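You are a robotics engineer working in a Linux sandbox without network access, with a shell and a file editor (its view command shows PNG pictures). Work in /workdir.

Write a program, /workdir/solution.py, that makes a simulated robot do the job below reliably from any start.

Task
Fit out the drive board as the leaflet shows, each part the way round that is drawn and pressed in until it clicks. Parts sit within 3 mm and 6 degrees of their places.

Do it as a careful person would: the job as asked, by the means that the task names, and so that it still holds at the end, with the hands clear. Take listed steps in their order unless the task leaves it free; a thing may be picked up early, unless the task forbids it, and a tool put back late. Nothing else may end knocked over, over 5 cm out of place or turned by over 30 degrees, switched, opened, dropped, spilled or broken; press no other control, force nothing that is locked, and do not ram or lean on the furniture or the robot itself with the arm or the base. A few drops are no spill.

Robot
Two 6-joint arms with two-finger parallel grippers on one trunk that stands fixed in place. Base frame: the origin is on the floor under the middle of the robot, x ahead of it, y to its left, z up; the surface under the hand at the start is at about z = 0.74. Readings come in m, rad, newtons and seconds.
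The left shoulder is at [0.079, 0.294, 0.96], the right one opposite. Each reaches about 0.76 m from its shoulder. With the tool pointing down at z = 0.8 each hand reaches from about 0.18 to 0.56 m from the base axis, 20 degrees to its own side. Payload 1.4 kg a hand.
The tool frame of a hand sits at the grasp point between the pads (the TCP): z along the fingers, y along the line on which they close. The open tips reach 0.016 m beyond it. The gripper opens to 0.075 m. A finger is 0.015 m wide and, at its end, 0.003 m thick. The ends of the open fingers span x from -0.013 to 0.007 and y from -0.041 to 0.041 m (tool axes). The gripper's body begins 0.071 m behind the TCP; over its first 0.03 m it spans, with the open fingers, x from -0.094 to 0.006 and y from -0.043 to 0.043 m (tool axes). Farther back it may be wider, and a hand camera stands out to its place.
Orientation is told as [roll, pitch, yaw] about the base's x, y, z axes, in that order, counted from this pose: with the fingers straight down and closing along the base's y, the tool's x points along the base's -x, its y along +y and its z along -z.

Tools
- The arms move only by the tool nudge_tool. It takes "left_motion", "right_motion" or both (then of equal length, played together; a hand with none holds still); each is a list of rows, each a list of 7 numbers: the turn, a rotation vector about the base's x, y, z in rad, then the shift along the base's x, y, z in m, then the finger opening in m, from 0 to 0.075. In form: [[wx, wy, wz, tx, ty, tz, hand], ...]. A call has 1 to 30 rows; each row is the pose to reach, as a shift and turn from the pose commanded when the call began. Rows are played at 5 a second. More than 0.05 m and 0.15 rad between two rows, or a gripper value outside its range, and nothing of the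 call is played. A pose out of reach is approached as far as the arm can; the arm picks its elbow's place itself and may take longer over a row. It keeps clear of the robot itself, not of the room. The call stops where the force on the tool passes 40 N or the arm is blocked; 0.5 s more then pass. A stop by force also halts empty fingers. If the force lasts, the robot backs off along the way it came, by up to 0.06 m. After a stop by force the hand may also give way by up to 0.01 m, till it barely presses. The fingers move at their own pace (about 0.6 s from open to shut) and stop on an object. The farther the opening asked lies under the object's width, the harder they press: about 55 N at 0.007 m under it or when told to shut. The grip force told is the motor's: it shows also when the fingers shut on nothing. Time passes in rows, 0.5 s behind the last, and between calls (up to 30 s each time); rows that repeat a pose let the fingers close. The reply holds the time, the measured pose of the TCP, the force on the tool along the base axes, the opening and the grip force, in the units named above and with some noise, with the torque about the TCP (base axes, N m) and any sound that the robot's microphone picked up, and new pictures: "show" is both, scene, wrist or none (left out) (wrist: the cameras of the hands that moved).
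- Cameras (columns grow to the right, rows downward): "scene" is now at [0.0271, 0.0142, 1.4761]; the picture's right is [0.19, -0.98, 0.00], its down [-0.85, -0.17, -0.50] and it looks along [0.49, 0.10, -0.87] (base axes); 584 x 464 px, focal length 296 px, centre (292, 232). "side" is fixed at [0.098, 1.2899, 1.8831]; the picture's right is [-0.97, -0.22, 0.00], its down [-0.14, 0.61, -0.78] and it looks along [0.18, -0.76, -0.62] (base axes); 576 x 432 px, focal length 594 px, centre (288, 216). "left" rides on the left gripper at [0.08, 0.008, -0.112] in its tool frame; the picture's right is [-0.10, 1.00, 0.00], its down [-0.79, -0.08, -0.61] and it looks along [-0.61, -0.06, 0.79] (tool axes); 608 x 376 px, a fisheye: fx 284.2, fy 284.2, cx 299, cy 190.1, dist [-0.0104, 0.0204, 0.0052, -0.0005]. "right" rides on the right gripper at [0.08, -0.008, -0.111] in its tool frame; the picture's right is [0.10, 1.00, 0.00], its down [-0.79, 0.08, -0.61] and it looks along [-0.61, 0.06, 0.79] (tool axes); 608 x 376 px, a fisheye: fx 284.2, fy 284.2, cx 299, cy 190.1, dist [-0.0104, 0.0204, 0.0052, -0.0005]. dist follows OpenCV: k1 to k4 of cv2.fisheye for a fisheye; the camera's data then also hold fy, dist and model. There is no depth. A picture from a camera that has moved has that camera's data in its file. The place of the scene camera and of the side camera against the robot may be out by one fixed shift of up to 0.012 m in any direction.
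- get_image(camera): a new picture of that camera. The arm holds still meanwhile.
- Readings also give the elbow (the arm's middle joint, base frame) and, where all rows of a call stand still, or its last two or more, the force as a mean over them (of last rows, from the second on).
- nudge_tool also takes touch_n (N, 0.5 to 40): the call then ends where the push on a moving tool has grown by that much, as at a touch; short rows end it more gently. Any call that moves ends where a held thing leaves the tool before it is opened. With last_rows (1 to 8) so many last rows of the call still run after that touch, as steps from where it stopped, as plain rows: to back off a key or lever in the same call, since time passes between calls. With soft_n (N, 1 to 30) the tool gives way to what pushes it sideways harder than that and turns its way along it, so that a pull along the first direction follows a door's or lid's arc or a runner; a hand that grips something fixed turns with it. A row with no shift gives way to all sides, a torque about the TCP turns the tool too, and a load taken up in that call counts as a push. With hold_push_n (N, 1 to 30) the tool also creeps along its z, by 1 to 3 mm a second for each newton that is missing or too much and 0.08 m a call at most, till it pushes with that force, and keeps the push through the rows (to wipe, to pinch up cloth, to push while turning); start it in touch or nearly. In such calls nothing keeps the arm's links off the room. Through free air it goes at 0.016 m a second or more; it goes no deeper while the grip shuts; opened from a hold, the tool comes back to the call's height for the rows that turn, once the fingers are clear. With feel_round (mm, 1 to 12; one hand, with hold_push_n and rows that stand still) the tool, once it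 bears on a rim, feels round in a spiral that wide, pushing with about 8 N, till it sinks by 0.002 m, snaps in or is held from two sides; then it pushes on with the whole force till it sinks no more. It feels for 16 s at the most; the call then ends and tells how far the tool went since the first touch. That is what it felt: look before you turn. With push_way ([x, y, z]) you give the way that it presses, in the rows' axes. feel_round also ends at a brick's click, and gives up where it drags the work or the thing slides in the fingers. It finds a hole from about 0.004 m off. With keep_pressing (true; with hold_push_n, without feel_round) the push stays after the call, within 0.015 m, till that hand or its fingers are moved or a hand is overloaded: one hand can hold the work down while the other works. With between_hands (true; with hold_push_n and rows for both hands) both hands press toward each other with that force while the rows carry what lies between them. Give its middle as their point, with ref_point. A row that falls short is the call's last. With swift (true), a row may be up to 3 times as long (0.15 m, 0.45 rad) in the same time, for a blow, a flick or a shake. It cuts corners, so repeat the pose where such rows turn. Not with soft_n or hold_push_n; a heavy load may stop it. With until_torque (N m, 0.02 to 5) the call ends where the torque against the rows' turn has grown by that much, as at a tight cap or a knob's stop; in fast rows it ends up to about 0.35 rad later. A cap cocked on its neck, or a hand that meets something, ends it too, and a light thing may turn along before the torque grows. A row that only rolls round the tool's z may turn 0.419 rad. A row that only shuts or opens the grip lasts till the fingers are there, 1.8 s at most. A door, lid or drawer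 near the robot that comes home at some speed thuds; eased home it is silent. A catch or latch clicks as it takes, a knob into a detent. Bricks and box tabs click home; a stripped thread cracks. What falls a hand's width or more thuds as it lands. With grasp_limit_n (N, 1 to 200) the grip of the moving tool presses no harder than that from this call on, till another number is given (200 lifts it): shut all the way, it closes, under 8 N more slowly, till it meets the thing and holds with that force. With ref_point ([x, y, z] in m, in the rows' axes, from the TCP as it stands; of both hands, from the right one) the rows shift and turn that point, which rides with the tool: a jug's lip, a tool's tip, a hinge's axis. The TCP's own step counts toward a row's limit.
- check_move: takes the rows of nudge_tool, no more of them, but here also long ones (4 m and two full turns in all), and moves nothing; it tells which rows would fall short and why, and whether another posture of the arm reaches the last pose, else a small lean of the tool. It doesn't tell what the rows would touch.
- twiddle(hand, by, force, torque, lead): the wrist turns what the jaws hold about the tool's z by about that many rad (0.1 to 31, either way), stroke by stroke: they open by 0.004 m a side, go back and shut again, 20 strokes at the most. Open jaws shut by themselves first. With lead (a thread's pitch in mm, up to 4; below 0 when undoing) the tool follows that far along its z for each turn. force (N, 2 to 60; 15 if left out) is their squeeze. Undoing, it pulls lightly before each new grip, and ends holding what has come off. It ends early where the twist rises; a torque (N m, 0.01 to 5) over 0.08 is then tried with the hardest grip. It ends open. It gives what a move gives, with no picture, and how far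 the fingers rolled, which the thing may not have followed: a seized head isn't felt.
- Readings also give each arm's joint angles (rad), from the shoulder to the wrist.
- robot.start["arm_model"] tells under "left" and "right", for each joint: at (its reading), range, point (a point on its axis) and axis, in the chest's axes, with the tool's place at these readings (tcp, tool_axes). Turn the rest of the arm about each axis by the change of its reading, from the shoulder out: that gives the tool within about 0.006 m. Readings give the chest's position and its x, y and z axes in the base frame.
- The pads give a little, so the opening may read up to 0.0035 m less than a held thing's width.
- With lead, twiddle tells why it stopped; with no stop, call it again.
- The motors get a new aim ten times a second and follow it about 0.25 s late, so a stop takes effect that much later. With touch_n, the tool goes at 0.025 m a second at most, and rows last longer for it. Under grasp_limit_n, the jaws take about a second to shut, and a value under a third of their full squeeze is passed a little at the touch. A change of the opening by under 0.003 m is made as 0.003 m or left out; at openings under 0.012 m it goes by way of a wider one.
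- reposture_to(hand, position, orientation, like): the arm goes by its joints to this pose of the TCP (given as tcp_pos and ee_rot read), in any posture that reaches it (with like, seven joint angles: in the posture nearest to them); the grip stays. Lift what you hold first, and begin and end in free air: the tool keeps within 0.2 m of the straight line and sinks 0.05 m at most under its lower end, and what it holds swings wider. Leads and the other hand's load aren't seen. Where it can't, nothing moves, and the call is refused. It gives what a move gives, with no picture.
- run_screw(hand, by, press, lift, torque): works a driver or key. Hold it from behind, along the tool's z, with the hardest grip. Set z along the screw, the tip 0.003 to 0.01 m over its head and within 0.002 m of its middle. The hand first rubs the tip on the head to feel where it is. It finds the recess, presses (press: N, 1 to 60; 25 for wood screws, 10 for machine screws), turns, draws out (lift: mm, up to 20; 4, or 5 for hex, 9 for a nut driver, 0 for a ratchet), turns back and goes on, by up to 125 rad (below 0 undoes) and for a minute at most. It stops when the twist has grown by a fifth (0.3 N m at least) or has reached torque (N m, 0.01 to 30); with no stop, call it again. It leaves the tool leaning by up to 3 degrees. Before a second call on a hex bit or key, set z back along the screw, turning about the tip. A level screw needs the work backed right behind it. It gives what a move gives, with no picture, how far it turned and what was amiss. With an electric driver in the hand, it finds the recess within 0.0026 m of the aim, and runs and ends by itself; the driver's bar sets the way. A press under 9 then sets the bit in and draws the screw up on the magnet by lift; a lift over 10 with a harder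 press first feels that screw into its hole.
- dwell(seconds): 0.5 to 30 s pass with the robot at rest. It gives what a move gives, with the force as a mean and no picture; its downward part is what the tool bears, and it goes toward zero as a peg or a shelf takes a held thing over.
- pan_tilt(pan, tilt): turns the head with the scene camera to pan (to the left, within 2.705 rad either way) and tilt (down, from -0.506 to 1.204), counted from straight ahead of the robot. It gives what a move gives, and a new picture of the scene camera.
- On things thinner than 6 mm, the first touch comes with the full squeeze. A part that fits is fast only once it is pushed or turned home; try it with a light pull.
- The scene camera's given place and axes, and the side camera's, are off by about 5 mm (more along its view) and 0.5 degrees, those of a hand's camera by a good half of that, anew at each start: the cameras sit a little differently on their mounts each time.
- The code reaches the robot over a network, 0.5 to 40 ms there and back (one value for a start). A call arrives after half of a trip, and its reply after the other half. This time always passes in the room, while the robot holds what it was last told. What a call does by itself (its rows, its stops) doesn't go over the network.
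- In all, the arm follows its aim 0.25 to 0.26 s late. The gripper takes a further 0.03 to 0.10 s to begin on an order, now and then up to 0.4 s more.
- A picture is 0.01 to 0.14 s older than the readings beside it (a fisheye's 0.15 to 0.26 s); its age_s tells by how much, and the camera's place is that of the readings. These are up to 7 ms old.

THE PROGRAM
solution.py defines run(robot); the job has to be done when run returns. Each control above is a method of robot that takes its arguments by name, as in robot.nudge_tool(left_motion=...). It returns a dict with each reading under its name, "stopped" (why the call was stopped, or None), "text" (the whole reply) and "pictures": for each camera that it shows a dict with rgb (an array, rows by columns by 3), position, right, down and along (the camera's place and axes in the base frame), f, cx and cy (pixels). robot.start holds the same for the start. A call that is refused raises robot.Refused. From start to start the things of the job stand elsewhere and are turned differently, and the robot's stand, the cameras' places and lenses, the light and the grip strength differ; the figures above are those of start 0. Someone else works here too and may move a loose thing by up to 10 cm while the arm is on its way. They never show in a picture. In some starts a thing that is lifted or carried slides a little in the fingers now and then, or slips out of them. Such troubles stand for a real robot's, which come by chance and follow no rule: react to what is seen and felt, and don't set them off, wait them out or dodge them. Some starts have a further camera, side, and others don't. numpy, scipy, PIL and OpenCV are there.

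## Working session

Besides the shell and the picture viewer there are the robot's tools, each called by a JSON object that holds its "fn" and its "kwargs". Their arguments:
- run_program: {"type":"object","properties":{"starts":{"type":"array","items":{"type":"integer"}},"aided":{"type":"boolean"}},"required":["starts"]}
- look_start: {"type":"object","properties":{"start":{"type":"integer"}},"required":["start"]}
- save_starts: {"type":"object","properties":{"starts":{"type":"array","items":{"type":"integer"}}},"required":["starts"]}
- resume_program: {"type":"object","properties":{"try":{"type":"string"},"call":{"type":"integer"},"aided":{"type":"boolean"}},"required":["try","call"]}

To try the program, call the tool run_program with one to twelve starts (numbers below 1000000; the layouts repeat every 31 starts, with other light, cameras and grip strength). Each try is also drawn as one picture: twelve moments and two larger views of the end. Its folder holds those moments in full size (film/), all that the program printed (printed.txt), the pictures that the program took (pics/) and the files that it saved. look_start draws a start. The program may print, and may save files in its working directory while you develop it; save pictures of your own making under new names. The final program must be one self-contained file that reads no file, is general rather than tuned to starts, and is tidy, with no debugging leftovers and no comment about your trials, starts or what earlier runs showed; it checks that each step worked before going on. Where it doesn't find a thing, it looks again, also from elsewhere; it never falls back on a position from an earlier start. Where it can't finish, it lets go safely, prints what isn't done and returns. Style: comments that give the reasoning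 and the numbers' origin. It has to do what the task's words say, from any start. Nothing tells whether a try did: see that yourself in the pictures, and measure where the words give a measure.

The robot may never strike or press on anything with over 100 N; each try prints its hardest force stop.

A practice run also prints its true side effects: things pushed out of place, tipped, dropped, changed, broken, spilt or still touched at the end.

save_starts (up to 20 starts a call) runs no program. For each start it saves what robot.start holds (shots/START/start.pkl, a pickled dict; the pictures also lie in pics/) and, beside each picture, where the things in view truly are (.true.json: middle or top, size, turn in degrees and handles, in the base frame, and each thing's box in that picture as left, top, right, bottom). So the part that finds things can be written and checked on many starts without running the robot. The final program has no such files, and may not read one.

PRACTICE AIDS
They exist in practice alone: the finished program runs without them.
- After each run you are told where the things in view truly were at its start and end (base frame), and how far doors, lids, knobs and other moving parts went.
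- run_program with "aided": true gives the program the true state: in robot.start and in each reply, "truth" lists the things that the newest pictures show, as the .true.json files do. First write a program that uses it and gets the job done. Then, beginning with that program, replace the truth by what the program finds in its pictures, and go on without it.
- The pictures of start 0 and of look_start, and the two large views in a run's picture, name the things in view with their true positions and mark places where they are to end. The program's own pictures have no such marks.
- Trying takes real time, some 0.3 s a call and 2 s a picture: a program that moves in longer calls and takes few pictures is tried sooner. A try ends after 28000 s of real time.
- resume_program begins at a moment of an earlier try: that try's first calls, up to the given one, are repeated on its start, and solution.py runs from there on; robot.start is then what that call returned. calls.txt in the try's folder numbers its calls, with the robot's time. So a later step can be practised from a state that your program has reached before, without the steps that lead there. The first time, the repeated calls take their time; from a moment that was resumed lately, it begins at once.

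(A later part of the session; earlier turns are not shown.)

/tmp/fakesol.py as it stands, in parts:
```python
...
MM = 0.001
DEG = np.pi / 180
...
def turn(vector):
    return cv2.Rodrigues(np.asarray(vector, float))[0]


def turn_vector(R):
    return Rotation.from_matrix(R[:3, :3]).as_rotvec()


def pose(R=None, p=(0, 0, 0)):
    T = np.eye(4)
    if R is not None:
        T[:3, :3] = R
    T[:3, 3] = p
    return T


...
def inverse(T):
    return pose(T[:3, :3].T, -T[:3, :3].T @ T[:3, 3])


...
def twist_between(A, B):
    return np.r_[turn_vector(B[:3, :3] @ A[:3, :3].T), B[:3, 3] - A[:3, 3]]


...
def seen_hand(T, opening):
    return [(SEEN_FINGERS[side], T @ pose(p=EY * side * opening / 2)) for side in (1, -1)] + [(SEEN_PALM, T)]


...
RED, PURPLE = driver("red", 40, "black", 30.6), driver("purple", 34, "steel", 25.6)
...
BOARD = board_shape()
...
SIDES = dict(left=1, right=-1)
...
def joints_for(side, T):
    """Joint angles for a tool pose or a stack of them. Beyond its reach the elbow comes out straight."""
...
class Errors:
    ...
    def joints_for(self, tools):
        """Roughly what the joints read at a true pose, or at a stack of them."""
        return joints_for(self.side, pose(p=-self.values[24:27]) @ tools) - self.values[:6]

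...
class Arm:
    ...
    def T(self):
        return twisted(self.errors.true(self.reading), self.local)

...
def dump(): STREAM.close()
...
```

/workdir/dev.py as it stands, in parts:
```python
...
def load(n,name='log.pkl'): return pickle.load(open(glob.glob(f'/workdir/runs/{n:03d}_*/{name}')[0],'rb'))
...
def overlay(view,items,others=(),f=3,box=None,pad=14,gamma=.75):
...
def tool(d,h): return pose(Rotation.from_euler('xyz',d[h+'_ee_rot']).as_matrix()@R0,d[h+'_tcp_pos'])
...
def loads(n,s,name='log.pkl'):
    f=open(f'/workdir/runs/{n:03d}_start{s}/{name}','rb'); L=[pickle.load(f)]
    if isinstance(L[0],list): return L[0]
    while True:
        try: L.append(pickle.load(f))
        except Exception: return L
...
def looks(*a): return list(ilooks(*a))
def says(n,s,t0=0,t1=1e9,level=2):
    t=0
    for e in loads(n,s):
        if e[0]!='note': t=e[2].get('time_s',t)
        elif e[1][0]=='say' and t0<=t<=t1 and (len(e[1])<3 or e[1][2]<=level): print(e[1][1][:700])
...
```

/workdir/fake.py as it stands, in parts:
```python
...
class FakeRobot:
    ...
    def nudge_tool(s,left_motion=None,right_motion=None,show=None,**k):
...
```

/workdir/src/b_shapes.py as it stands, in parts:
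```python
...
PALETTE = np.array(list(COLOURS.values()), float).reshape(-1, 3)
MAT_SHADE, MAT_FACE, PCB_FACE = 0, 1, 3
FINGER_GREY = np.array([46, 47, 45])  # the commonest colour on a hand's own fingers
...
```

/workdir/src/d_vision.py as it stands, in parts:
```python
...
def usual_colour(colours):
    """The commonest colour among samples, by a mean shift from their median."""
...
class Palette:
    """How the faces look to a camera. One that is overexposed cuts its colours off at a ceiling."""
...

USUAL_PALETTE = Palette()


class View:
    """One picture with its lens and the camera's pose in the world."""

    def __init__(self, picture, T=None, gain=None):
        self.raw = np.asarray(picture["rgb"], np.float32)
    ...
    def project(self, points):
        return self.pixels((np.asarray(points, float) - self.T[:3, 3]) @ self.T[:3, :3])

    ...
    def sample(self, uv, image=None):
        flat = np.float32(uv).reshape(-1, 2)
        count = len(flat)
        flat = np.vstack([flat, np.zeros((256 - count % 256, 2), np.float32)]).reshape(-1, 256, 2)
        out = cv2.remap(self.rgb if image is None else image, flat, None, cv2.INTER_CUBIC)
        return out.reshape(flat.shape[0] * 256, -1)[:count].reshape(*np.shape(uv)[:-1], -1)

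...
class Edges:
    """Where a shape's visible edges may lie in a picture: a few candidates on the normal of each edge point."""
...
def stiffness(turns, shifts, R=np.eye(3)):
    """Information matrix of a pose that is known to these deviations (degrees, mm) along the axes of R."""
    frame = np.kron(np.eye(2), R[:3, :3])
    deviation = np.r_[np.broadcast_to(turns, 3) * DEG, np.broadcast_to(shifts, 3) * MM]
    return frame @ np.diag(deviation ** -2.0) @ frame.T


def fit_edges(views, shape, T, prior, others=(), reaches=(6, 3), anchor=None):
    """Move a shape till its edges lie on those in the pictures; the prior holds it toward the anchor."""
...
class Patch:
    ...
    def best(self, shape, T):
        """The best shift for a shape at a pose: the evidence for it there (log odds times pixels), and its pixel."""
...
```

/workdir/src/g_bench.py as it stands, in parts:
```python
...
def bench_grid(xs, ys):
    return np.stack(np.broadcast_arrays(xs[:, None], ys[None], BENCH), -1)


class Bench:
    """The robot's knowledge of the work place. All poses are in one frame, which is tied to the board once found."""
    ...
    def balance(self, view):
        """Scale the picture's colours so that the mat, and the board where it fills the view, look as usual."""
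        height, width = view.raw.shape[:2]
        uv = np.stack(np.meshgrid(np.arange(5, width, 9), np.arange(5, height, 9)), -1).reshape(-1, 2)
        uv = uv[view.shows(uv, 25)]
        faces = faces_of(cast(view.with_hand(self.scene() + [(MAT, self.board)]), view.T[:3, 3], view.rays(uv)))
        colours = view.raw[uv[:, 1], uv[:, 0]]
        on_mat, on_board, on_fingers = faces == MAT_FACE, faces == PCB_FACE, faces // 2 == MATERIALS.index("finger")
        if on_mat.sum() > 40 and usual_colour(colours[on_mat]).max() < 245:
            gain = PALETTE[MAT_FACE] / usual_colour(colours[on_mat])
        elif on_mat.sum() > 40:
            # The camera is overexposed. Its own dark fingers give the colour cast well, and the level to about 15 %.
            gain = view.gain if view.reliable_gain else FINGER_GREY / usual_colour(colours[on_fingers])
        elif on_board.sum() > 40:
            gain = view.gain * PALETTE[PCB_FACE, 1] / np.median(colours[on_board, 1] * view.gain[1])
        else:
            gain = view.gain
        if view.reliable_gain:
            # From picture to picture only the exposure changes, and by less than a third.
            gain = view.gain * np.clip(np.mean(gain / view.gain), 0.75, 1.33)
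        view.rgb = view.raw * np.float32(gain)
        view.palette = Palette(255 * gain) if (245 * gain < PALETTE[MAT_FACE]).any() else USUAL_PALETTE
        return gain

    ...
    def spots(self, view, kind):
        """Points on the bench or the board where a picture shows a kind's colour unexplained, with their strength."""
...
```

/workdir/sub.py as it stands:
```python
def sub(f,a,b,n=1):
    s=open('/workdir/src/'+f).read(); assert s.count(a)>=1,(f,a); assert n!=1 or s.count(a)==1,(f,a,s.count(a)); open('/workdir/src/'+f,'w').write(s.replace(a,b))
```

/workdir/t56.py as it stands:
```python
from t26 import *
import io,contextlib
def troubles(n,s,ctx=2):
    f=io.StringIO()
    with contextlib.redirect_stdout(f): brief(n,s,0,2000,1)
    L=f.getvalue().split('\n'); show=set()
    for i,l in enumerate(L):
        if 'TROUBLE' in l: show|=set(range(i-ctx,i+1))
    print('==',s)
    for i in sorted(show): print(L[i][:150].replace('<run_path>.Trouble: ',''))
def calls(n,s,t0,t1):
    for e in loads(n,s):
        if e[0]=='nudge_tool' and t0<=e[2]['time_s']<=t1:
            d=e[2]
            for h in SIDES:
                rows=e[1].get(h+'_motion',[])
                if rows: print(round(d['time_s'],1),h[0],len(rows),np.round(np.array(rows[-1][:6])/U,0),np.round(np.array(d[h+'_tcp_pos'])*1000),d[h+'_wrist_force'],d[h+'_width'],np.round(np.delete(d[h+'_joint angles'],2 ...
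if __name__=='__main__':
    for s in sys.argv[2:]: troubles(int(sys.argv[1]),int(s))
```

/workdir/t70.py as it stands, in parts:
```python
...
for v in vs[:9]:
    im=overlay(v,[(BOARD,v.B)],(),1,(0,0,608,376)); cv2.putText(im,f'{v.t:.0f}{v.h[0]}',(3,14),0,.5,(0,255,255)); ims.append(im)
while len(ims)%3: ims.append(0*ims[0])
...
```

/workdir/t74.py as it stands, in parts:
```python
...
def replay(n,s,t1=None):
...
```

View /workdir/v/a.png

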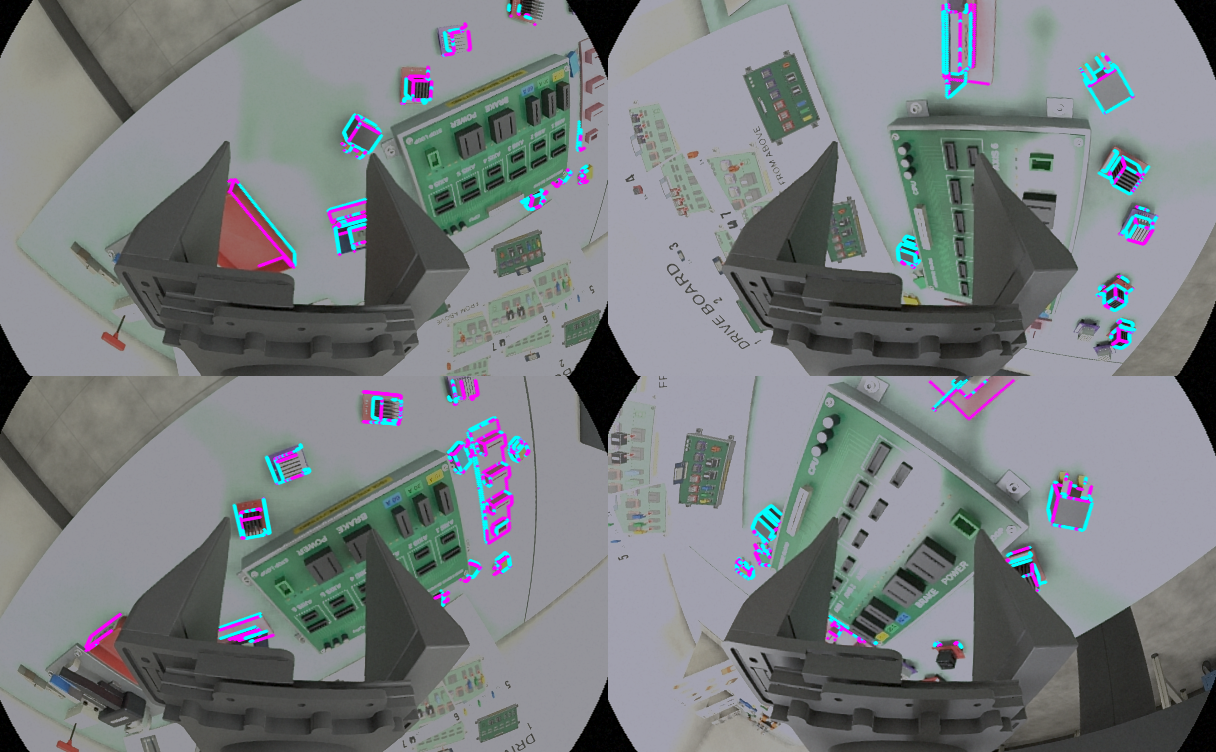

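```bash
cd /workdir && cat > t75.py <<'E'
from t74 import *
Bench.review=lambda b:None
job,_=replay(18,71); b=job.bench
sp=sorted(((*s,i) for i,v in enumerate(b.views) for s in b.spots(v,PURPLE)),key=lambda s:-s[0])
print(len(sp))
for a,p,i in sp[:25]: print(round(float(a),2),np.round(p*1000),i)
E
python3 t75.py; tail -3 /tmp/f_25.txt
```

```text
156
0.5 [452. 142. 748.] 0
0.46 [458. -74. 748.] 5
0.45 [446. -73. 748.] 4
0.45 [445. -73. 748.] 6
0.44 [ 693. -262.  748.] 5
0.44 [ 724. -224.  748.] 5
0.44 [ 526. -244.  748.] 5
0.44 [ 471. -199.  748.] 5
0.44 [ 692. -221.  748.] 5
0.44 [ 498. -250.  748.] 5
0.44 [ 737. -252.  748.] 5
0.44 [ 768. -286.  748.] 5
0.44 [ 741. -273.  748.] 5
0.44 [470. -43. 748.] 5
0.43 [ 460. -176.  748.] 5
0.43 [417. -37. 748.] 5
0.43 [411.   4. 748.] 5
0.43 [418. -68. 748.] 5
0.43 [ 481. -228.  748.] 5
0.42 [ 544. -207.  748.] 5
0.42 [ 406. -250.  748.] 7
0.42 [ 431. -239.  748.] 7
0.42 [ 512. -265.  748.] 7
0.42 [460. 153. 748.] 1
0.42 [ 461. -268.  748.] 7
t539 plug fuse left lean 12 az 0 close [0. 1. 0.] at [486.  67. 807.]
  watcher True eye [  15. -320.  165.] lean 40 az 90 close [-1. -0.  0.] at [ 496. -120.  914.]
  lined [-0.1 -0.2  0.   0.2 -0.  -0.1] looks 6
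```

```bash
cd /workdir && python3 - <<'E'
from sub import sub
sub('g_bench.py','''        if on_mat.sum() > 40 and usual_colour(colours[on_mat]).max() < 245:
            gain = PALETTE[MAT_FACE] / usual_colour(colours[on_mat])
        elif on_mat.sum() > 40:
            # The camera is overexposed. Its own dark fingers give the colour cast well, and the level to about 15 %.
            gain = view.gain if view.reliable_gain else FINGER_GREY / usual_colour(colours[on_fingers])
        elif''','''        if on_mat.sum() > 40:
            gain = PALETTE[MAT_FACE] / usual_colour(colours[on_mat])
            if blows_out(gain):
                # The mat then only gives a limit. The dark fingers give the colour cast well, and the level to about 15 %.
                rough = view.gain if view.reliable_gain else FINGER_GREY / usual_colour(colours[on_fingers])
                gain = rough * min(1, (gain / rough).min())
        elif''')
sub('g_bench.py','if (245 * gain < PALETTE[MAT_FACE]).any() else','if blows_out(gain) else')
sub('d_vision.py','''USUAL_PALETTE = Palette()
''','''USUAL_PALETTE = Palette()


def blows_out(gain):
    """Whether a camera that needs this gain is so overexposed that it cuts off the colour of the mat."""
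    return (PALETTE[MAT_FACE] / gain > 245).any()
''')
E
python3 t74.py 18:71 18:67; cat /tmp/smoke.txt
```

```text
71 scratr[1.0, 0.05] fuseho[0.92, -0.03] cardst[0.7, 0.02] procca[0.67, -0.0] reddr[0.78, 0.75, 0.73, -0.0] purpdr[0.89, 0.86, 0.75, -0.05] bluefu[0.82, -0.05] greefu[0.81, -0.19] yellfu[0.88, 0.09] loopju[0.97, -0.0] relare[0.96, 0.65, -0.41] lacks [] [array([0.94, 0.95, 1.01]), array([0.48, 0.48, 0.51])] 101
67 scratr[0.66, -0.16] fuseho[0.97, 0.0] cardst[0.56, -0.04] procca[0.81, -0.13] reddr[0.7, 0.69, 0.68, -0.25] purpdr[0.76, 0.71, 0.67, 0.15] bluefu[0.65, -0.05] greefu[0.83, -0.25] yellfu[0.8, 0.1] loopju[0.84, -0.03] relare[0.79, 0.76, -0.19] lacks [] [array([0.75, 0.81, 0.87]), array([0.81, 0.88, 0.99])] 91
== 25
t43 slide loop jumper at [675. -14.] right F1 lean 48 az 45 close [-0.8 -0.1 -0.6] at [678. -53. 745.] by [ 0. 64.]
t55 seek ['loop jumper']
t69 slide loop jumper at [674.  43.] left F1 lean 44 az -53 close [ 0.8 -0.2  0.6] at [678.  18. 745.] by [ 0. 64.]
t77 seek ['loop jumper']
t199 stage lean 30 az 60 close [-0.9  0.5 -0. ] at [329. 159. 773.]
t339 stage lean 0 az 30 close [ 0.5 -0.9  0. ] at [ 329. -121.  772.]
t637 stage lean 60 az -60 close [0.9 0.5 0. ] at [ 330. -330.  782.]
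t690 stage lean 48 az -60 close [ 0.9  0.5 -0. ] at [323. 243. 758.]
FAKE seated 13 time 765.3000000000235 372.5825674533844
```

```bash
cd /workdir && cat > t76.py <<'E'
from t56 import *
import re
seen=set(); out=[]
for p in sorted(glob.glob('runs/01[0-8]_start*/log.pkl'))[::-1]:
    n,s=map(int,re.findall(r'(\d+)_start(\d+)',p)[0])
    if s in seen: continue
    f=open(p,'rb')
    for k in range(40):
        try: e=pickle.load(f)
        except Exception: break
        if isinstance(e,list): break
        if e[0]=='pan_tilt':
            seen.add(s); v=View(e[2]['pictures']['scene']); ahead=bench_grid(np.arange(0.3, 0.65, 0.01), np.arange(-0.4, 0.3, 0.01)).reshape(-1, 3)
            out.append((usual_colour(v.sample(v.project(ahead), v.raw)).max().round(),s,n)); break
print(sorted(out))
E
python3 t76.py | sed 's/np.float64//g'; python3 - <<'E'
from t56 import *
says(18,87,40,345,2)
E
```

```text
[((123.0), 64, 18), ((127.0), 65, 18), ((132.0), 87, 18), ((137.0), 40, 17), ((141.0), 53, 17), ((145.0), 68, 18), ((151.0), 47, 17), ((152.0), 66, 18), ((153.0), 3, 15), ((154.0), 9, 15), ((155.0), 34, 17), ((156.0), 58, 17), ((157.0), 51, 17), ((157.0), 56, 17), ((158.0), 29, 17), ((164.0), 62, 18), ((165.0), 63, 18), ((166.0), 44, 17), ((166.0), 77, 18), ((167.0), 18, 17), ((169.0), 67, 18), ((177.0), 7, 17), ((183.0), 10, 17), ((183.0), 89, 18), ((184.0), 73, 18), ((185.0), 71, 18)]
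  search scrap tray 1 [0.75, -0.04, -0.08, -0.35, -0.42] [array([ 494., -418.,  754.])]
  search fuse holder 1 [0.98, -0.03, -0.07, -0.23] [array([561., 157., 750.])]
  search card stand 1 [0.68, 0.06, -0.16, -0.26] [array([ 515., -292.,  749.])]
  search processor card 1 [0.85, 0.01, -0.16, -0.29] [array([ 513., -292.,  775.])]
  search red driver 3 [0.85, 0.78, 0.74, -0.17, -0.3, -0.48] [array([ 377., -125.,  755.]), array([643., 232., 755.]), array([571., 253., 755.])]
  search purple driver 3 [0.9, 0.85, 0.8, 0.25, 0.08, -0.3] [array([430., 182., 753.]), array([330.,  91., 753.]), array([ 432., -295.,  753.])]
  search blue fuse 1 [0.88, 0.02, 0.01, -0.31, -0.32] [array([ 398., -193.,  745.])]
  search green fuse 1 [1.0, -0.24, -0.32, -0.35, -0.36] [array([382., -36., 744.])]
  search yellow fuse 1 [0.96, 0.14, 0.04, -0.27, -0.4] [array([370.,  19., 744.])]
  search loop jumper 1 [0.99, -0.12] [array([689., -32., 747.])]
  search relay 2 [1.0, 0.95, -0.11, -0.2, -0.31, -0.37] [array([395.,  89., 754.]), array([ 332., -235.,  754.])]
t54 slide loop jumper at [689. -32.] right F1 lean 38 az 43 close [-0.8 -0.1 -0.5] at [686.  -8. 745.] by [ 17. -62.]
t92 TROUBLE n sc
                  ~~~^^^^^^^^^^^^^
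  File "solution.py", line 1942, in refit
    raise Trouble(f"the {thing.kind.name} isn't where it was")
<run_path>.Trouble: the loop jumper isn't where it was

t92 seek ['loop jumper']
  search loop jumper 1 [-0.01, -0.1, -0.38] [array([690., -31., 747.])]
  search loop jumper 1 [-0.02, -0.26, -0.38] [array([690., -31., 747.])]
  search loop jumper 1 [-0.02, -0.26, -0.38] [array([690., -31., 747.])]
  search loop jumper 1 [-0.02, -0.26, -0.38] [array([690., -31., 747.])]
  search loop jumper 1 [-0.02, -0.26, -0.38] [array([690., -31., 747.])]
  search loop jumper 1 [-0.02, -0.26, -0.38] [array([690., -31., 747.])]
  search loop jumper 1 [-0.02, -0.26, -0.38] [array([690., -31., 747.])]
  search loop jumper 1 [-0.02, -0.26, -0.38] [array([690., -31., 747.])]
  search loop jumper 1 [-0.02, -0.26, -0.38] [array([690., -31., 747.])]
  search loop jumper 1 [-0.02, -0.26, -0.38] [array([690., -31., 747.])]
  search loop jumper 1 [-0.02, -0.26, -0.38] [array([690., -31., 747.])]
  search loop jumper 1 [-0.02, -0.26, -0.38] [array([690., -31., 747.])]
  search loop jumper 1 [-0.02, -0.26, -0.38] [array([690., -31., 747.])]
t339 TROUBLE   ~~~^^^^^^^^^
  File "solution.py", line 1929, in seek
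    raise Trouble("not in sight: " + ", ".join(kind.name for kind in kinds if bench.lacks(kind)))
<run_path>.Trouble: not in sight: loop jumper

t339 take processor card right cost 2.7  at [ 513. -292.  775.]
```

```bash
cd /workdir && python3 - <<'E'
from t56 import *
last=None
for e in loads(18,87):
    if e[0]!='note':
        for t in e[2].get('truth',[]):
            if 'jumper' in t['name'] and (t['centre'],t['yaw'],t['tilt'])!=last:
                last=(t['centre'],t['yaw'],t['tilt']); print(round(e[2]['time_s']),last)
vs=looks(18,87,80,200)
ims=[]
for v in vs[:6]:
    im=overlay(v,[(BOARD,v.B)],(),1,(0,0,608,376)); cv2.putText(im,f'{v.t:.0f}{v.h[0]}',(3,14),0,.5,(0,255,255)); cv2.circle(im,tuple(map(int,v.project([.689,-.032,.747]))),20,(0,0,255)); ims.append(im)
while len(ims)%3: ims.append(0*ims[0])
cv2.imwrite('v/a.png',np.vstack([np.hstack(ims[i:i+3]) for i in range(0,len(ims),3)]))
E
```

```text
0 ([0.683, -0.017, 0.747], -54.0, 90)
1188 ([0.683, -0.017, 0.747], -34.0, 90)
1192 ([0.683, -0.016, 0.747], -54.0, 90)
1230 ([0.68, -0.033, 0.747], -49.0, 90)
1231 ([0.68, -0.033, 0.747], -31.0, 90)
1261 ([0.68, -0.033, 0.747], 3.0, 90)
1263 ([0.678, -0.032, 0.747], -46.0, 90)
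1314 ([0.678, -0.031, 0.747], -131.0, 90)
1317 ([0.678, -0.032, 0.747], -46.0, 90)
1349 ([0.686, 0.014, 0.747], 3.0, 90)
1350 ([0.694, 0.056, 0.747], -47.0, 90)
1395 ([0.686, 0.109, 0.747], -100.0, 90)
1396 ([0.686, 0.109, 0.747], -61.0, 90)
1424 ([0.688, 0.109, 0.747], 72.0, 90)
1425 ([0.685, 0.109, 0.778], 20.0, 90)
1431 ([0.337, -0.251, 0.77], -143.0, 90)
1432 ([0.337, -0.251, 0.77], -142.0, 90)
1433 ([0.336, -0.251, 0.747], -170.0, 90)
1434 ([0.337, -0.252, 0.747], 131.0, 90)
1435 ([0.337, -0.252, 0.747], 141.0, 90)
1436 ([0.337, -0.252, 0.747], 140.0, 90)
1437 ([0.337, -0.252, 0.747], -59.0, 90)
1456 ([0.337, -0.252, 0.747], -154.0, 90)
1457 ([0.337, -0.252, 0.781], -155.0, 90)
1461 ([0.495, -0.141, 0.841], -91.0, 1)
1462 ([0.498, -0.139, 0.825], -91.0, 1)
1473 ([0.497, -0.139, 0.804], -90.0, 0)
1474 ([0.497, -0.139, 0.803], -90.0, 0)
1476 ([0.497, -0.14, 0.798], -90.0, 0)
1477 ([0.497, -0.141, 0.797], -89.0, 1)
1477 ([0.497, -0.141, 0.796], -89.0, 1)
1483 ([0.496, -0.139, 0.797], -89.0, 4)
1487 ([0.496, -0.14, 0.794], -90.0, 5)
1489 ([0.497, -0.141, 0.79], -89.0, 3)
1490 ([0.497, -0.141, 0.787], -89.0, 3)
1492 ([0.497, -0.141, 0.787], -89.0, 4)
1495 ([0.497, -0.14, 0.788], -89.0, 2)
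1500 ([0.495, -0.138, 0.816], -89.0, 7)
1501 ([0.497, -0.14, 0.811], -90.0, 6)
1502 ([0.497, -0.14, 0.809], -90.0, 5)
1503 ([0.497, -0.141, 0.806], -90.0, 5)
1505 ([0.497, -0.139, 0.797], -89.0, 4)
1508 ([0.497, -0.139, 0.795], -89.0, 4)
1512 ([0.497, -0.139, 0.795], -89.0, 5)
1513 ([0.497, -0.139, 0.795], -89.0, 4)
1515 ([0.497, -0.14, 0.794], -89.0, 8)
1516 ([0.497, -0.139, 0.795], -89.0, 3)
1518 ([0.498, -0.139, 0.795], -89.0, 7)
1519 ([0.496, -0.139, 0.794], -89.0, 5)
1521 ([0.498, -0.138, 0.795], -89.0, 6)
1523 ([0.497, -0.137, 0.808], -89.0, 6)
1528 ([0.496, -0.142, 0.803], -90.0, 1)
1531 ([0.497, -0.141, 0.799], -89.0, 1)
1532 ([0.497, -0.14, 0.798], -89.0, 1)
1532 ([0.497, -0.14, 0.797], -89.0, 1)
1535 ([0.497, -0.139, 0.797], -89.0, 0)
1537 ([0.496, -0.14, 0.796], -89.0, 0)
1538 ([0.496, -0.141, 0.797], -90.0, 0)
1539 ([0.497, -0.141, 0.798], -90.0, 0)
1541 ([0.498, -0.14, 0.794], -90.0, 0)
1543 ([0.497, -0.14, 0.79], -89.0, 1)
1544 ([0.497, -0.14, 0.787], -89.0, 1)
```

View /workdir/v/a.png

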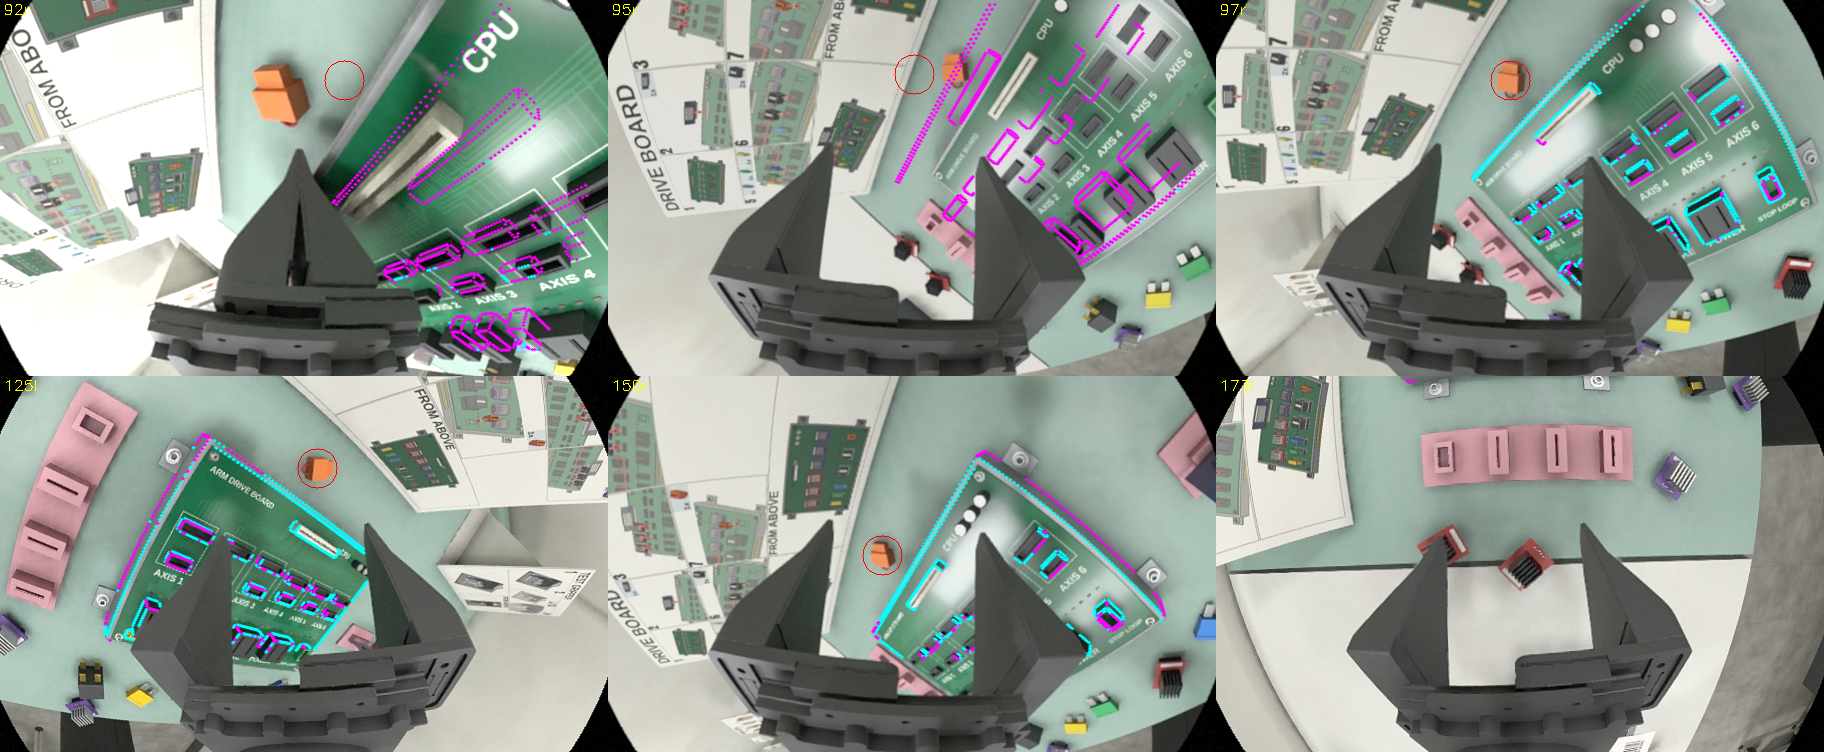

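```bash
cd /workdir && python3 - <<'E'
from t56 import *
t=0
for e in loads(18,87):
    if e[0]!='note': t=e[2].get('time_s',t)
    elif e[1][0]=='say' and 54<=t<=130 and 'look' in e[1][1]: print(e[1][1])
calls(18,87,80,98)
for v in looks(18,87,0,130):
    R=tool(v.d,v.h); print(round(v.t),v.h,twist_between(R,v.T@inverse(v.M))/U, np.round(joints_for(SIDES[v.h],R),2), v.d['pictures'][v.h].get('age_s'))
E
```

```text
  t92 look r cam None
  t95 look r cam None
  t97 look r cam [-0.2 -0.2 -0.1  1.1 -1.9  0. ]
  t125 look l cam [-0.1 -0.1  0.1  0.3 -0.2  0.7]
87.1 r 12 [-11. -27.  82. 316. 172. -80.] [ 586. -288.  923.] [-9.7, -0.6, -2.8] 0.0 [ 0.04  0.74  1.08  0.88  1.44 -0.78]  
89.7 r 10 [ -5. -24.  51.  65. 291. -57.] [652.   3. 867.] [-4.9, -2.7, 0.1] 0.0 [ 0.48  1.13  0.74  0.55  1.34 -1.26]  
90.9 r 3 [  0.  -0.   0.  17.  10. -58.] [673.  16. 819.] [-11.9, -6.4, 3.5] 0.0 [ 0.48  1.35  0.52  0.51  1.34 -1.27]  
91.6 r 1 [0. 0. 0. 0. 0. 0.] [669.  14. 809.] [-12.6, -6.8, 2.7] 0.0 [ 0.48  1.36  0.52  0.53  1.34 -1.28]  
93.0 r 2 [ -0.   0.   0. -18.  -9.  58.] [648.   3. 858.] [12.3, 6.0, 0.2] 0.0 [ 0.48  1.14  0.73  0.56  1.34 -1.28]  
94.1 r 3 [-17.  -3.  -5. -40. -26.  23.] [609. -22. 887.] [5.5, 3.4, 0.8] 0.075 [ 0.56  0.95  0.97  0.61  1.65 -1.32]  
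94.9 r 1 [0. 0. 0. 0. 0. 0.] [610. -22. 888.] [7.5, 4.8, 0.7] 0.075 [ 0.56  0.95  0.97  0.6   1.66 -1.32]  
96.2 r 2 [ -2.  -1.  14.   5. -21.  -5.] [614. -44. 881.] [10.0, 4.5, 0.6] 0.075 [ 0.48  0.87  1.14  0.52  1.49 -1.61]  
97.0 r 1 [0. 0. 0. 0. 0. 0.] [614. -44. 882.] [-1.7, -0.5, -1.7] 0.075 [ 0.48  0.87  1.14  0.52  1.49 -1.61]  
10 left [-0.44 -1.94 -2.87 14.67 -0.23  1.03] [-0.34  0.36  1.69  1.08 -0.01  0.86] 0.168
14 left [-0.04 -1.91 -2.9  12.68 -6.59  1.34] [-0.11  0.83  1.11  1.16 -0.35  1.69] 0.182
17 left [-0.52 -1.62 -2.79  2.95 -1.86  0.91] [-0.66  0.57  1.41  0.99 -0.07  1.19] 0.192
24 left [-0.69 -1.57 -2.89  6.54 -9.22  3.31] [-0.56  0.72  1.37  0.69  0.01 -1.54] 0.191
35 right [-2.1   4.54 -0.47 -6.02  0.6   0.52] [ 0.12  0.22  1.88  1.04  0.01 -0.65] 0.194
41 right [ -4.1    4.42  -1.32  -3.1  -13.68  -3.12] [ 0.33  0.78  1.04  1.01 -0.19  1.01] 0.199
44 right [ -4.3    3.15  -0.72   6.28 -11.19  -0.35] [ 0.56  0.62  1.3   1.21 -0.   -0.55] 0.208
49 right [ -3.86   3.59  -0.81  -0.84 -12.66  -2.84] [0.37 0.81 1.13 1.03 0.07 1.19] 0.191
92 right [ -4.73   3.2   -2.43  10.66 -20.57 -17.08] [0.48 1.36 0.52 0.53 0.23 1.28] 0.21
95 right [ -5.22   3.16  -2.11   9.12 -19.61 -11.95] [ 0.56  0.95  0.97  0.6  -0.08  1.32] 0.21
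97 right [ -4.9    3.15  -2.08   7.77 -20.22 -14.03] [0.48 0.87 1.14 0.52 0.08 1.61] 0.208
125 left [ -0.53  -1.48  -2.8    5.69 -13.16   3.74] [-0.45  1.    0.93  0.73 -0.15 -1.82] 0.192
```

```bash
cd /workdir && cat > t77.py <<'E'
from t56 import *
vs=looks(18,87,90,98); ims=[]
for v in vs:
    b=Bench(); b.board=v.B; T0=v.T.copy(); best=None
    for a in (-12,-8,-4,0,4,8,12):
      for c in (-8,0,8):
        for r in (-10,0,10):
            v.T=T0@pose(turn(np.array([c,a,r])*DEG))
            f=fit_edges([v],BOARD,v.B,stiffness(5,20),(),(12,6))
            if best is None or f.share>best[0]: best=(f.share,v.B@inverse(f.T)@v.T)
    v.T=best[1]; f=fit_edges([v],BOARD,v.B,stiffness(5,20),(),(6,3,2)); v.T=v.B@inverse(f.T)@v.T
    A,B=T0@inverse(v.M),v.T@inverse(v.M)
    print(round(v.t),round(f.share,2),twist_between(A,B)/U,'tool frame',turn_vector(inverse(A)@B)/DEG,(inverse(A)@B)[:3,3]/MM,'joints',(joints_for(-1,B)-joints_for(-1,A))/DEG)
    print({k:x for k,x in v.d['pictures'][v.h].items() if k!='rgb'}, v.d['text'][:300])
    ims.append(overlay(v,[(BOARD,v.B)],(),1,(0,0,608,376)))
cv2.imwrite('v/a.png',np.hstack(ims))
E
python3 t77.py
```

```text
92 0.17 [ 0.93 -1.84 -0.21  4.64 12.4   0.98] tool frame [ 2.01 -0.47 -0.2 ] [-9.98 -5.75  6.59] joints [ 0.9   0.47  0.   -2.69 -0.68 -0.89]
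{'position': array([ 0.65, -0.11,  0.86]), 'right': array([-0.76, -0.18, -0.63]), 'down': array([-0.64,  0.36,  0.68]), 'along': array([ 0.1 ,  0.92, -0.39]), 'f': 284.2, 'cx': 299.0, 'cy': 190.1, 'fy': 284.2, 'dist': array([-0.01,  0.02,  0.01, -0.  ]), 'model': 'fisheye', 'age_s': 0.21} time_s: 91.6
left_tcp_pos: [0.269, 0.4606, 1.0015]
left_ee_rot: [-0.003, -0.003, 0.601]
left_wrist_force: [0.2, 1.0, -0.3]
left_mean force: [0.23, 0.26, -0.34]
left_torque: [0.0, -0.03, 0.03]
left_width: 0.075
left_grip_force: 0.1
left_joint angles: [-0.649, 0.134, 0.0, 1.595, 1.408, 1.567, -0.049]

95 0.64 [ 1.96 -3.95  0.2  13.07  6.76 27.29] tool frame [ 4.33 -0.84  0.24] [ -3.19 -26.39 -15.96] joints [-0.03 -0.36 -3.39 -0.7  -0.16  0.39]
{'position': array([ 0.58, -0.12,  0.98]), 'right': array([-0.76, -0.3 , -0.58]), 'down': array([-0.63,  0.59,  0.51]), 'along': array([ 0.19,  0.75, -0.63]), 'f': 284.2, 'cx': 299.0, 'cy': 190.1, 'fy': 284.2, 'dist': array([-0.01,  0.02,  0.01, -0.  ]), 'model': 'fisheye', 'age_s': 0.21} time_s: 94.9
left_tcp_pos: [0.269, 0.4606, 1.0015]
left_ee_rot: [-0.003, -0.003, 0.601]
left_wrist_force: [0.5, 0.0, -0.6]
left_mean force: [0.35, 0.1, 0.23]
left_torque: [0.02, -0.01, -0.02]
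left_width: 0.075
left_grip_force: 0.0
left_joint angles: [-0.649, 0.134, 0.0, 1.595, 1.408, 1.567, -0.049]

97 0.59 [ 0.01  0.01 -0.01  0.02 -0.03 -0.02] tool frame [-0.   -0.01  0.01] [0.04 0.01 0.01] joints [-0.01  0.   -0.01  0.01  0.01 -0.01]
{'position': array([ 0.61, -0.15,  0.97]), 'right': array([-0.65, -0.49, -0.58]), 'down': array([-0.76,  0.43,  0.49]), 'along': array([ 0.01,  0.76, -0.66]), 'f': 284.2, 'cx': 299.0, 'cy': 190.1, 'fy': 284.2, 'dist': array([-0.01,  0.02,  0.01, -0.  ]), 'model': 'fisheye', 'age_s': 0.208} time_s: 97.0
left_tcp_pos: [0.269, 0.4606, 1.0015]
left_ee_rot: [-0.003, -0.003, 0.601]
left_wrist_force: [-0.1, -0.7, 0.6]
left_mean force: [0.1, 0.11, 0.05]
left_torque: [0.01, -0.02, 0.0]
left_width: 0.075
left_grip_force: 0.1
left_joint angles: [-0.649, 0.134, 0.0, 1.595, 1.408, 1.567, -0.049]
l
```

View /workdir/v/a.png

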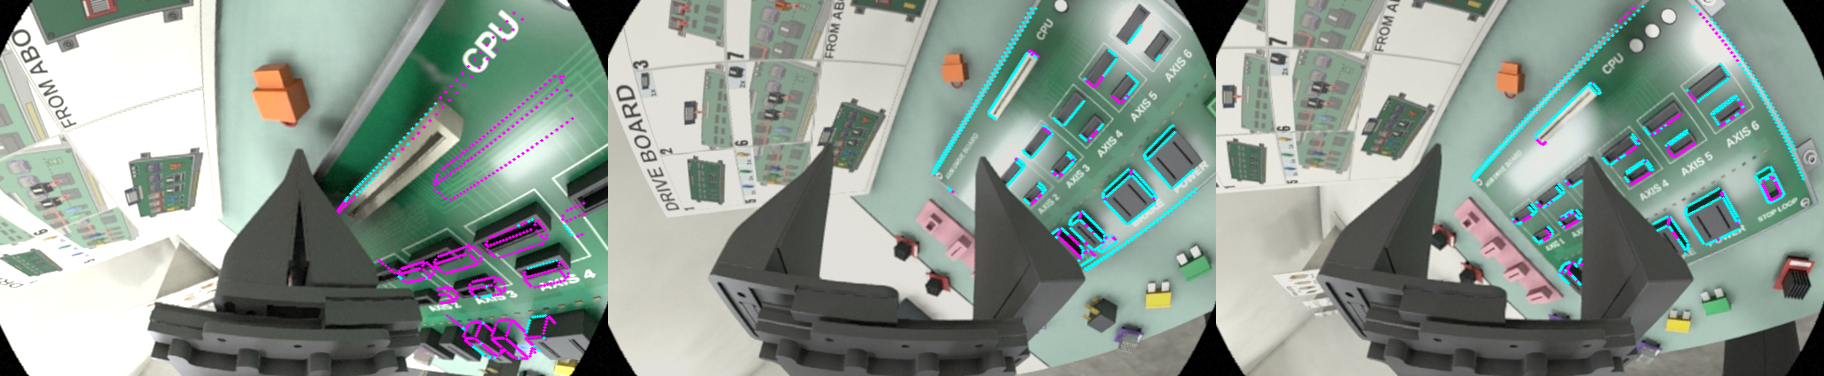

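```bash
cd /workdir && cat > t78.py <<'E'
from t56 import *
import re
rows=[]
for p in sorted(glob.glob('runs/01[78]_start*/log.pkl')):
    n,s=map(int,re.findall(r'(\d+)_start(\d+)',p)[0]); L=loads(n,s); hist={h:[] for h in SIDES}; last=None
    for e in L:
        if e[0]=='nudge_tool':
            d=e[2]
            for h in SIDES:
                if e[1].get(h+'_motion'): hist[h].append((d['time_s'],np.delete(d[h+'_joint angles'],2),len(e[1][h+'_motion'])))
        elif e[0]=='note' and e[1][0]=='look': last=e[1]
        elif e[0]=='note' and e[1][0]=='say' and ' look ' in e[1][1] and 'cam' in e[1][1]:
            m=e[1][1].split('cam ')[1]; h=last[2]; T=last[3]; B=last[7]
            if m=='None':
                v=View(L[last[-1]][2]['pictures'][h],T); v.hand=seen_hand(inverse(last[4]),L[last[-1]][2][h+'_width']); cnt=int(Edges(v,BOARD,B,(),2).sharp.sum()); tw=None
            else: tw=np.array(m.strip('[]').replace('-',' -').split(),float); cnt=None
            rows.append((n,s,hist[h][-1][0],h,tw,cnt,hist[h][-1][1],hist[h][-2][1]-hist[h][-3][1] if len(hist[h])>2 else np.zeros(6),hist[h][-2][2]))
    loads.cache_clear()
pickle.dump(rows,open('/tmp/rows.pkl','wb'))
E
python3 t78.py; python3 - <<'E'
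import pickle,numpy as np
np.set_printoptions(precision=2,suppress=True,linewidth=200)
rows=pickle.load(open('/tmp/rows.pkl','rb'))
m=np.array([np.linalg.norm(r[4][3:]) for r in rows if r[4] is not None]); print(len(rows),len(m),np.percentile(m,[50,90,99,99.9]))
for r in rows:
    if (r[4] is None and r[5]>100) or (r[4] is not None and np.linalg.norm(r[4][3:])>5): print(r[0],r[1],round(r[2]),r[3][0],r[4],r[5],'elbow',r[6][2],'dq',r[7][1:4],r[8])
print(sum(r[4] is None and r[5]<=100 for r in rows))
E
```

```text
4196 3759 [0.78 1.92 3.58 7.32]
17 10 196 l None 142 elbow 1.721 dq [ 0.08  0.01 -0.08] 3
17 10 549 l None 137 elbow 2.253 dq [-0.48  1.43 -1.8 ] 21
17 18 436 r None 104 elbow 0.792 dq [ 0.03  0.06 -0.09] 3
17 29 92 l [ 0.8  0.2 -0.1  0.7  3.1 -4.5] None elbow 2.019 dq [-0.61  1.2  -0.58] 15
17 29 148 r None 139 elbow 1.552 dq [ 0.04  0.04 -0.09] 2
17 34 185 r [-0.4  0.4  0.1 -1.1 -2.6 -5.6] None elbow 0.614 dq [ 0.01 -0.03  0.03] 2
17 34 539 r [-0.4  1.  -0.1 -9.6 -4.6 -8.1] None elbow 0.44 dq [ 0.03 -0.1   0.04] 3
17 34 549 r [0.1 0.4 0.1 6.3 4.4 2.5] None elbow 0.656 dq [ 0.01  0.01 -0.  ] 1
17 44 540 l None 105 elbow 0.429 dq [ 0.15 -0.19  0.05] 3
17 44 570 l None 106 elbow 0.506 dq [ 0.12 -0.1  -0.01] 3
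17 44 608 r [-0.7 -0.5 -0.6  2.4 -4.7 -3.3] None elbow 1.627 dq [ 0.  0. -0.] 1
17 44 928 r None 387 elbow 2.114 dq [-0.01  0.01 -0.01] 1
17 47 929 r None 394 elbow 0.648 dq [ 0.7  -0.93 -0.33] 9
17 51 883 r None 279 elbow 2.337 dq [-0.8   1.46 -0.56] 10
17 56 88 r [-0.2  0.2  0.4 -5.1  0.4 -2.4] None elbow 0.813 dq [ 1.06 -0.78 -1.01] 20
17 56 128 r [ 0.  -0.2  0.3 -8.7 -5.7  0. ] None elbow 0.517 dq [ 0.23 -0.19 -0.57] 10
17 56 154 r None 139 elbow 0.515 dq [ 0.12 -0.09 -0.11] 9
17 56 707 l None 105 elbow 1.751 dq [ 0.07  0.   -0.07] 3
17 56 1094 l None 193 elbow 0.499 dq [ 0.98 -1.23 -0.02] 13
17 58 539 r None 113 elbow 1.161 dq [ 0.03  0.06 -0.1 ] 3
17 58 758 l None 104 elbow 1.108 dq [-0.06 -0.04  0.1 ] 4
17 58 823 l None 180 elbow 0.81 dq [ 0.06 -0.02 -0.12] 5
17 58 882 l None 121 elbow 1.775 dq [-0.  0.  0.] 1
17 58 1276 r None 137 elbow 2.318 dq [-0.26  0.65 -0.77] 5
17 58 1422 l None 446 elbow 1.648 dq [ 0. -0.  0.] 1
17 58 1427 l None 446 elbow 1.648 dq [ 0. -0.  0.] 1
17 7 582 l None 107 elbow 2.269 dq [ 0.   -0.01  0.01] 1
18 64 737 l None 165 elbow 0.565 dq [ 0.25 -0.18 -0.08] 3
18 64 739 l None 133 elbow 0.595 dq [ 0.05  0.03 -0.06] 3
18 64 814 l None 178 elbow 0.782 dq [ 0.04  0.02 -0.06] 2
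18 65 521 l None 187 elbow 0.866 dq [ 0.1   0.02 -0.13] 5
18 65 522 l None 153 elbow 0.813 dq [ 0.09 -0.05 -0.03] 3
18 65 977 l None 118 elbow 0.745 dq [ 0.91 -1.39  0.45] 9
18 65 1062 l None 434 elbow 1.62 dq [0. 0. 0.] 1
18 66 144 r [-0.7 -0.1 -0.1  1.6 -3.4 -6. ] None elbow 1.159 dq [ 0.    0.01 -0.01] 1
18 67 332 l None 102 elbow 0.761 dq [ 0.03 -0.07  0.06] 9
18 67 365 r None 422 elbow 0.4 dq [ 0.28 -0.35  0.09] 2
18 67 996 l None 116 elbow 0.654 dq [ 0.3  -0.22 -0.67] 10
18 67 1302 r None 126 elbow 1.321 dq [ 0.07  0.   -0.07] 3
18 77 744 l None 108 elbow 2.498 dq [-0.03  0.05 -0.04] 2
18 77 748 l None 107 elbow 2.498 dq [0. 0. 0.] 1
18 77 751 l None 124 elbow 2.531 dq [ 0.17  0.03 -0.2 ] 4
18 77 752 l None 119 elbow 2.559 dq [ 0.11  0.03 -0.14] 3
18 87 92 r None 468 elbow 0.52 dq [ 0.22 -0.22 -0.03] 3
18 87 95 r None 631 elbow 0.969 dq [-0.19  0.24  0.04] 3
18 87 1183 l None 197 elbow 0.562 dq [ 0.26 -0.19 -0.06] 3
18 87 1226 l None 200 elbow 0.775 dq [ 0.16  0.08 -0.36] 11
18 87 1246 r [-0.8  0.6  0.  -5.9 -3.1 -5.3] None elbow 0.707 dq [ 0.28 -0.53  0.07] 3
18 87 1257 r None 137 elbow 0.763 dq [ 0.18  0.01 -0.23] 11
18 87 1350 r None 236 elbow 0.59 dq [ 0.29 -0.1  -0.23] 5
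18 87 1432 l None 103 elbow 1.333 dq [-0.43  0.91 -0.62] 21
18 87 1450 r None 158 elbow 2.463 dq [ 0.1   0.89 -0.96] 10
18 89 338 l [ 0.7 -0.   0.   0.9  3.2 -4.5] None elbow 1.703 dq [ 0.16  0.   -0.27] 6
18 89 636 l None 108 elbow 1.115 dq [-0.06 -0.04  0.1 ] 4
18 89 699 l None 193 elbow 0.99 dq [ 0.08  0.05 -0.15] 4
18 89 701 l None 173 elbow 0.946 dq [ 0.08 -0.04 -0.03] 3
391
```

```bash
cd /workdir && grep -n "" runs/018_start87/calls.txt | sed -n 20,36p | cut -c1-160; cat > solution.py <<'E'
import pickle,numpy as np
def run(robot):
    L=[robot.start]
    for k in range(5):
        d=robot.nudge_tool(right_motion=[[0,0,0,0,0,0,0.0]],show='wrist'); L.append(d)
        print(d['time_s'],d['right_tcp_pos'],d['right_joint angles'],d['right_wrist_force'])
    for k in range(14):
        d=robot.dwell(seconds=.5+.03*k)
        print(d['time_s'],d['right_tcp_pos'],d['right_joint angles'][1:5],d['right_wrist_force'])
    pickle.dump(L,open('probe.pkl','wb'))
E
```

```text
20:20 43.8 s nudge_tool
21:21 44.5 s nudge_tool
22:22 48.2 s nudge_tool
23:23 48.9 s nudge_tool
24:24 52.4 s nudge_tool
25:25 54.2 s nudge_tool
26:26 87.1 s nudge_tool
27:27 89.7 s nudge_tool
28:28 90.9 s nudge_tool
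29:29 91.6 s nudge_tool
30:30 93.0 s nudge_tool
31:31 94.1 s nudge_tool
32:32 94.9 s nudge_tool
33:33 96.2 s nudge_tool
34:34 97.0 s nudge_tool
35:35 114.3 s nudge_tool
36:36 117.2 s nudge_tool
```

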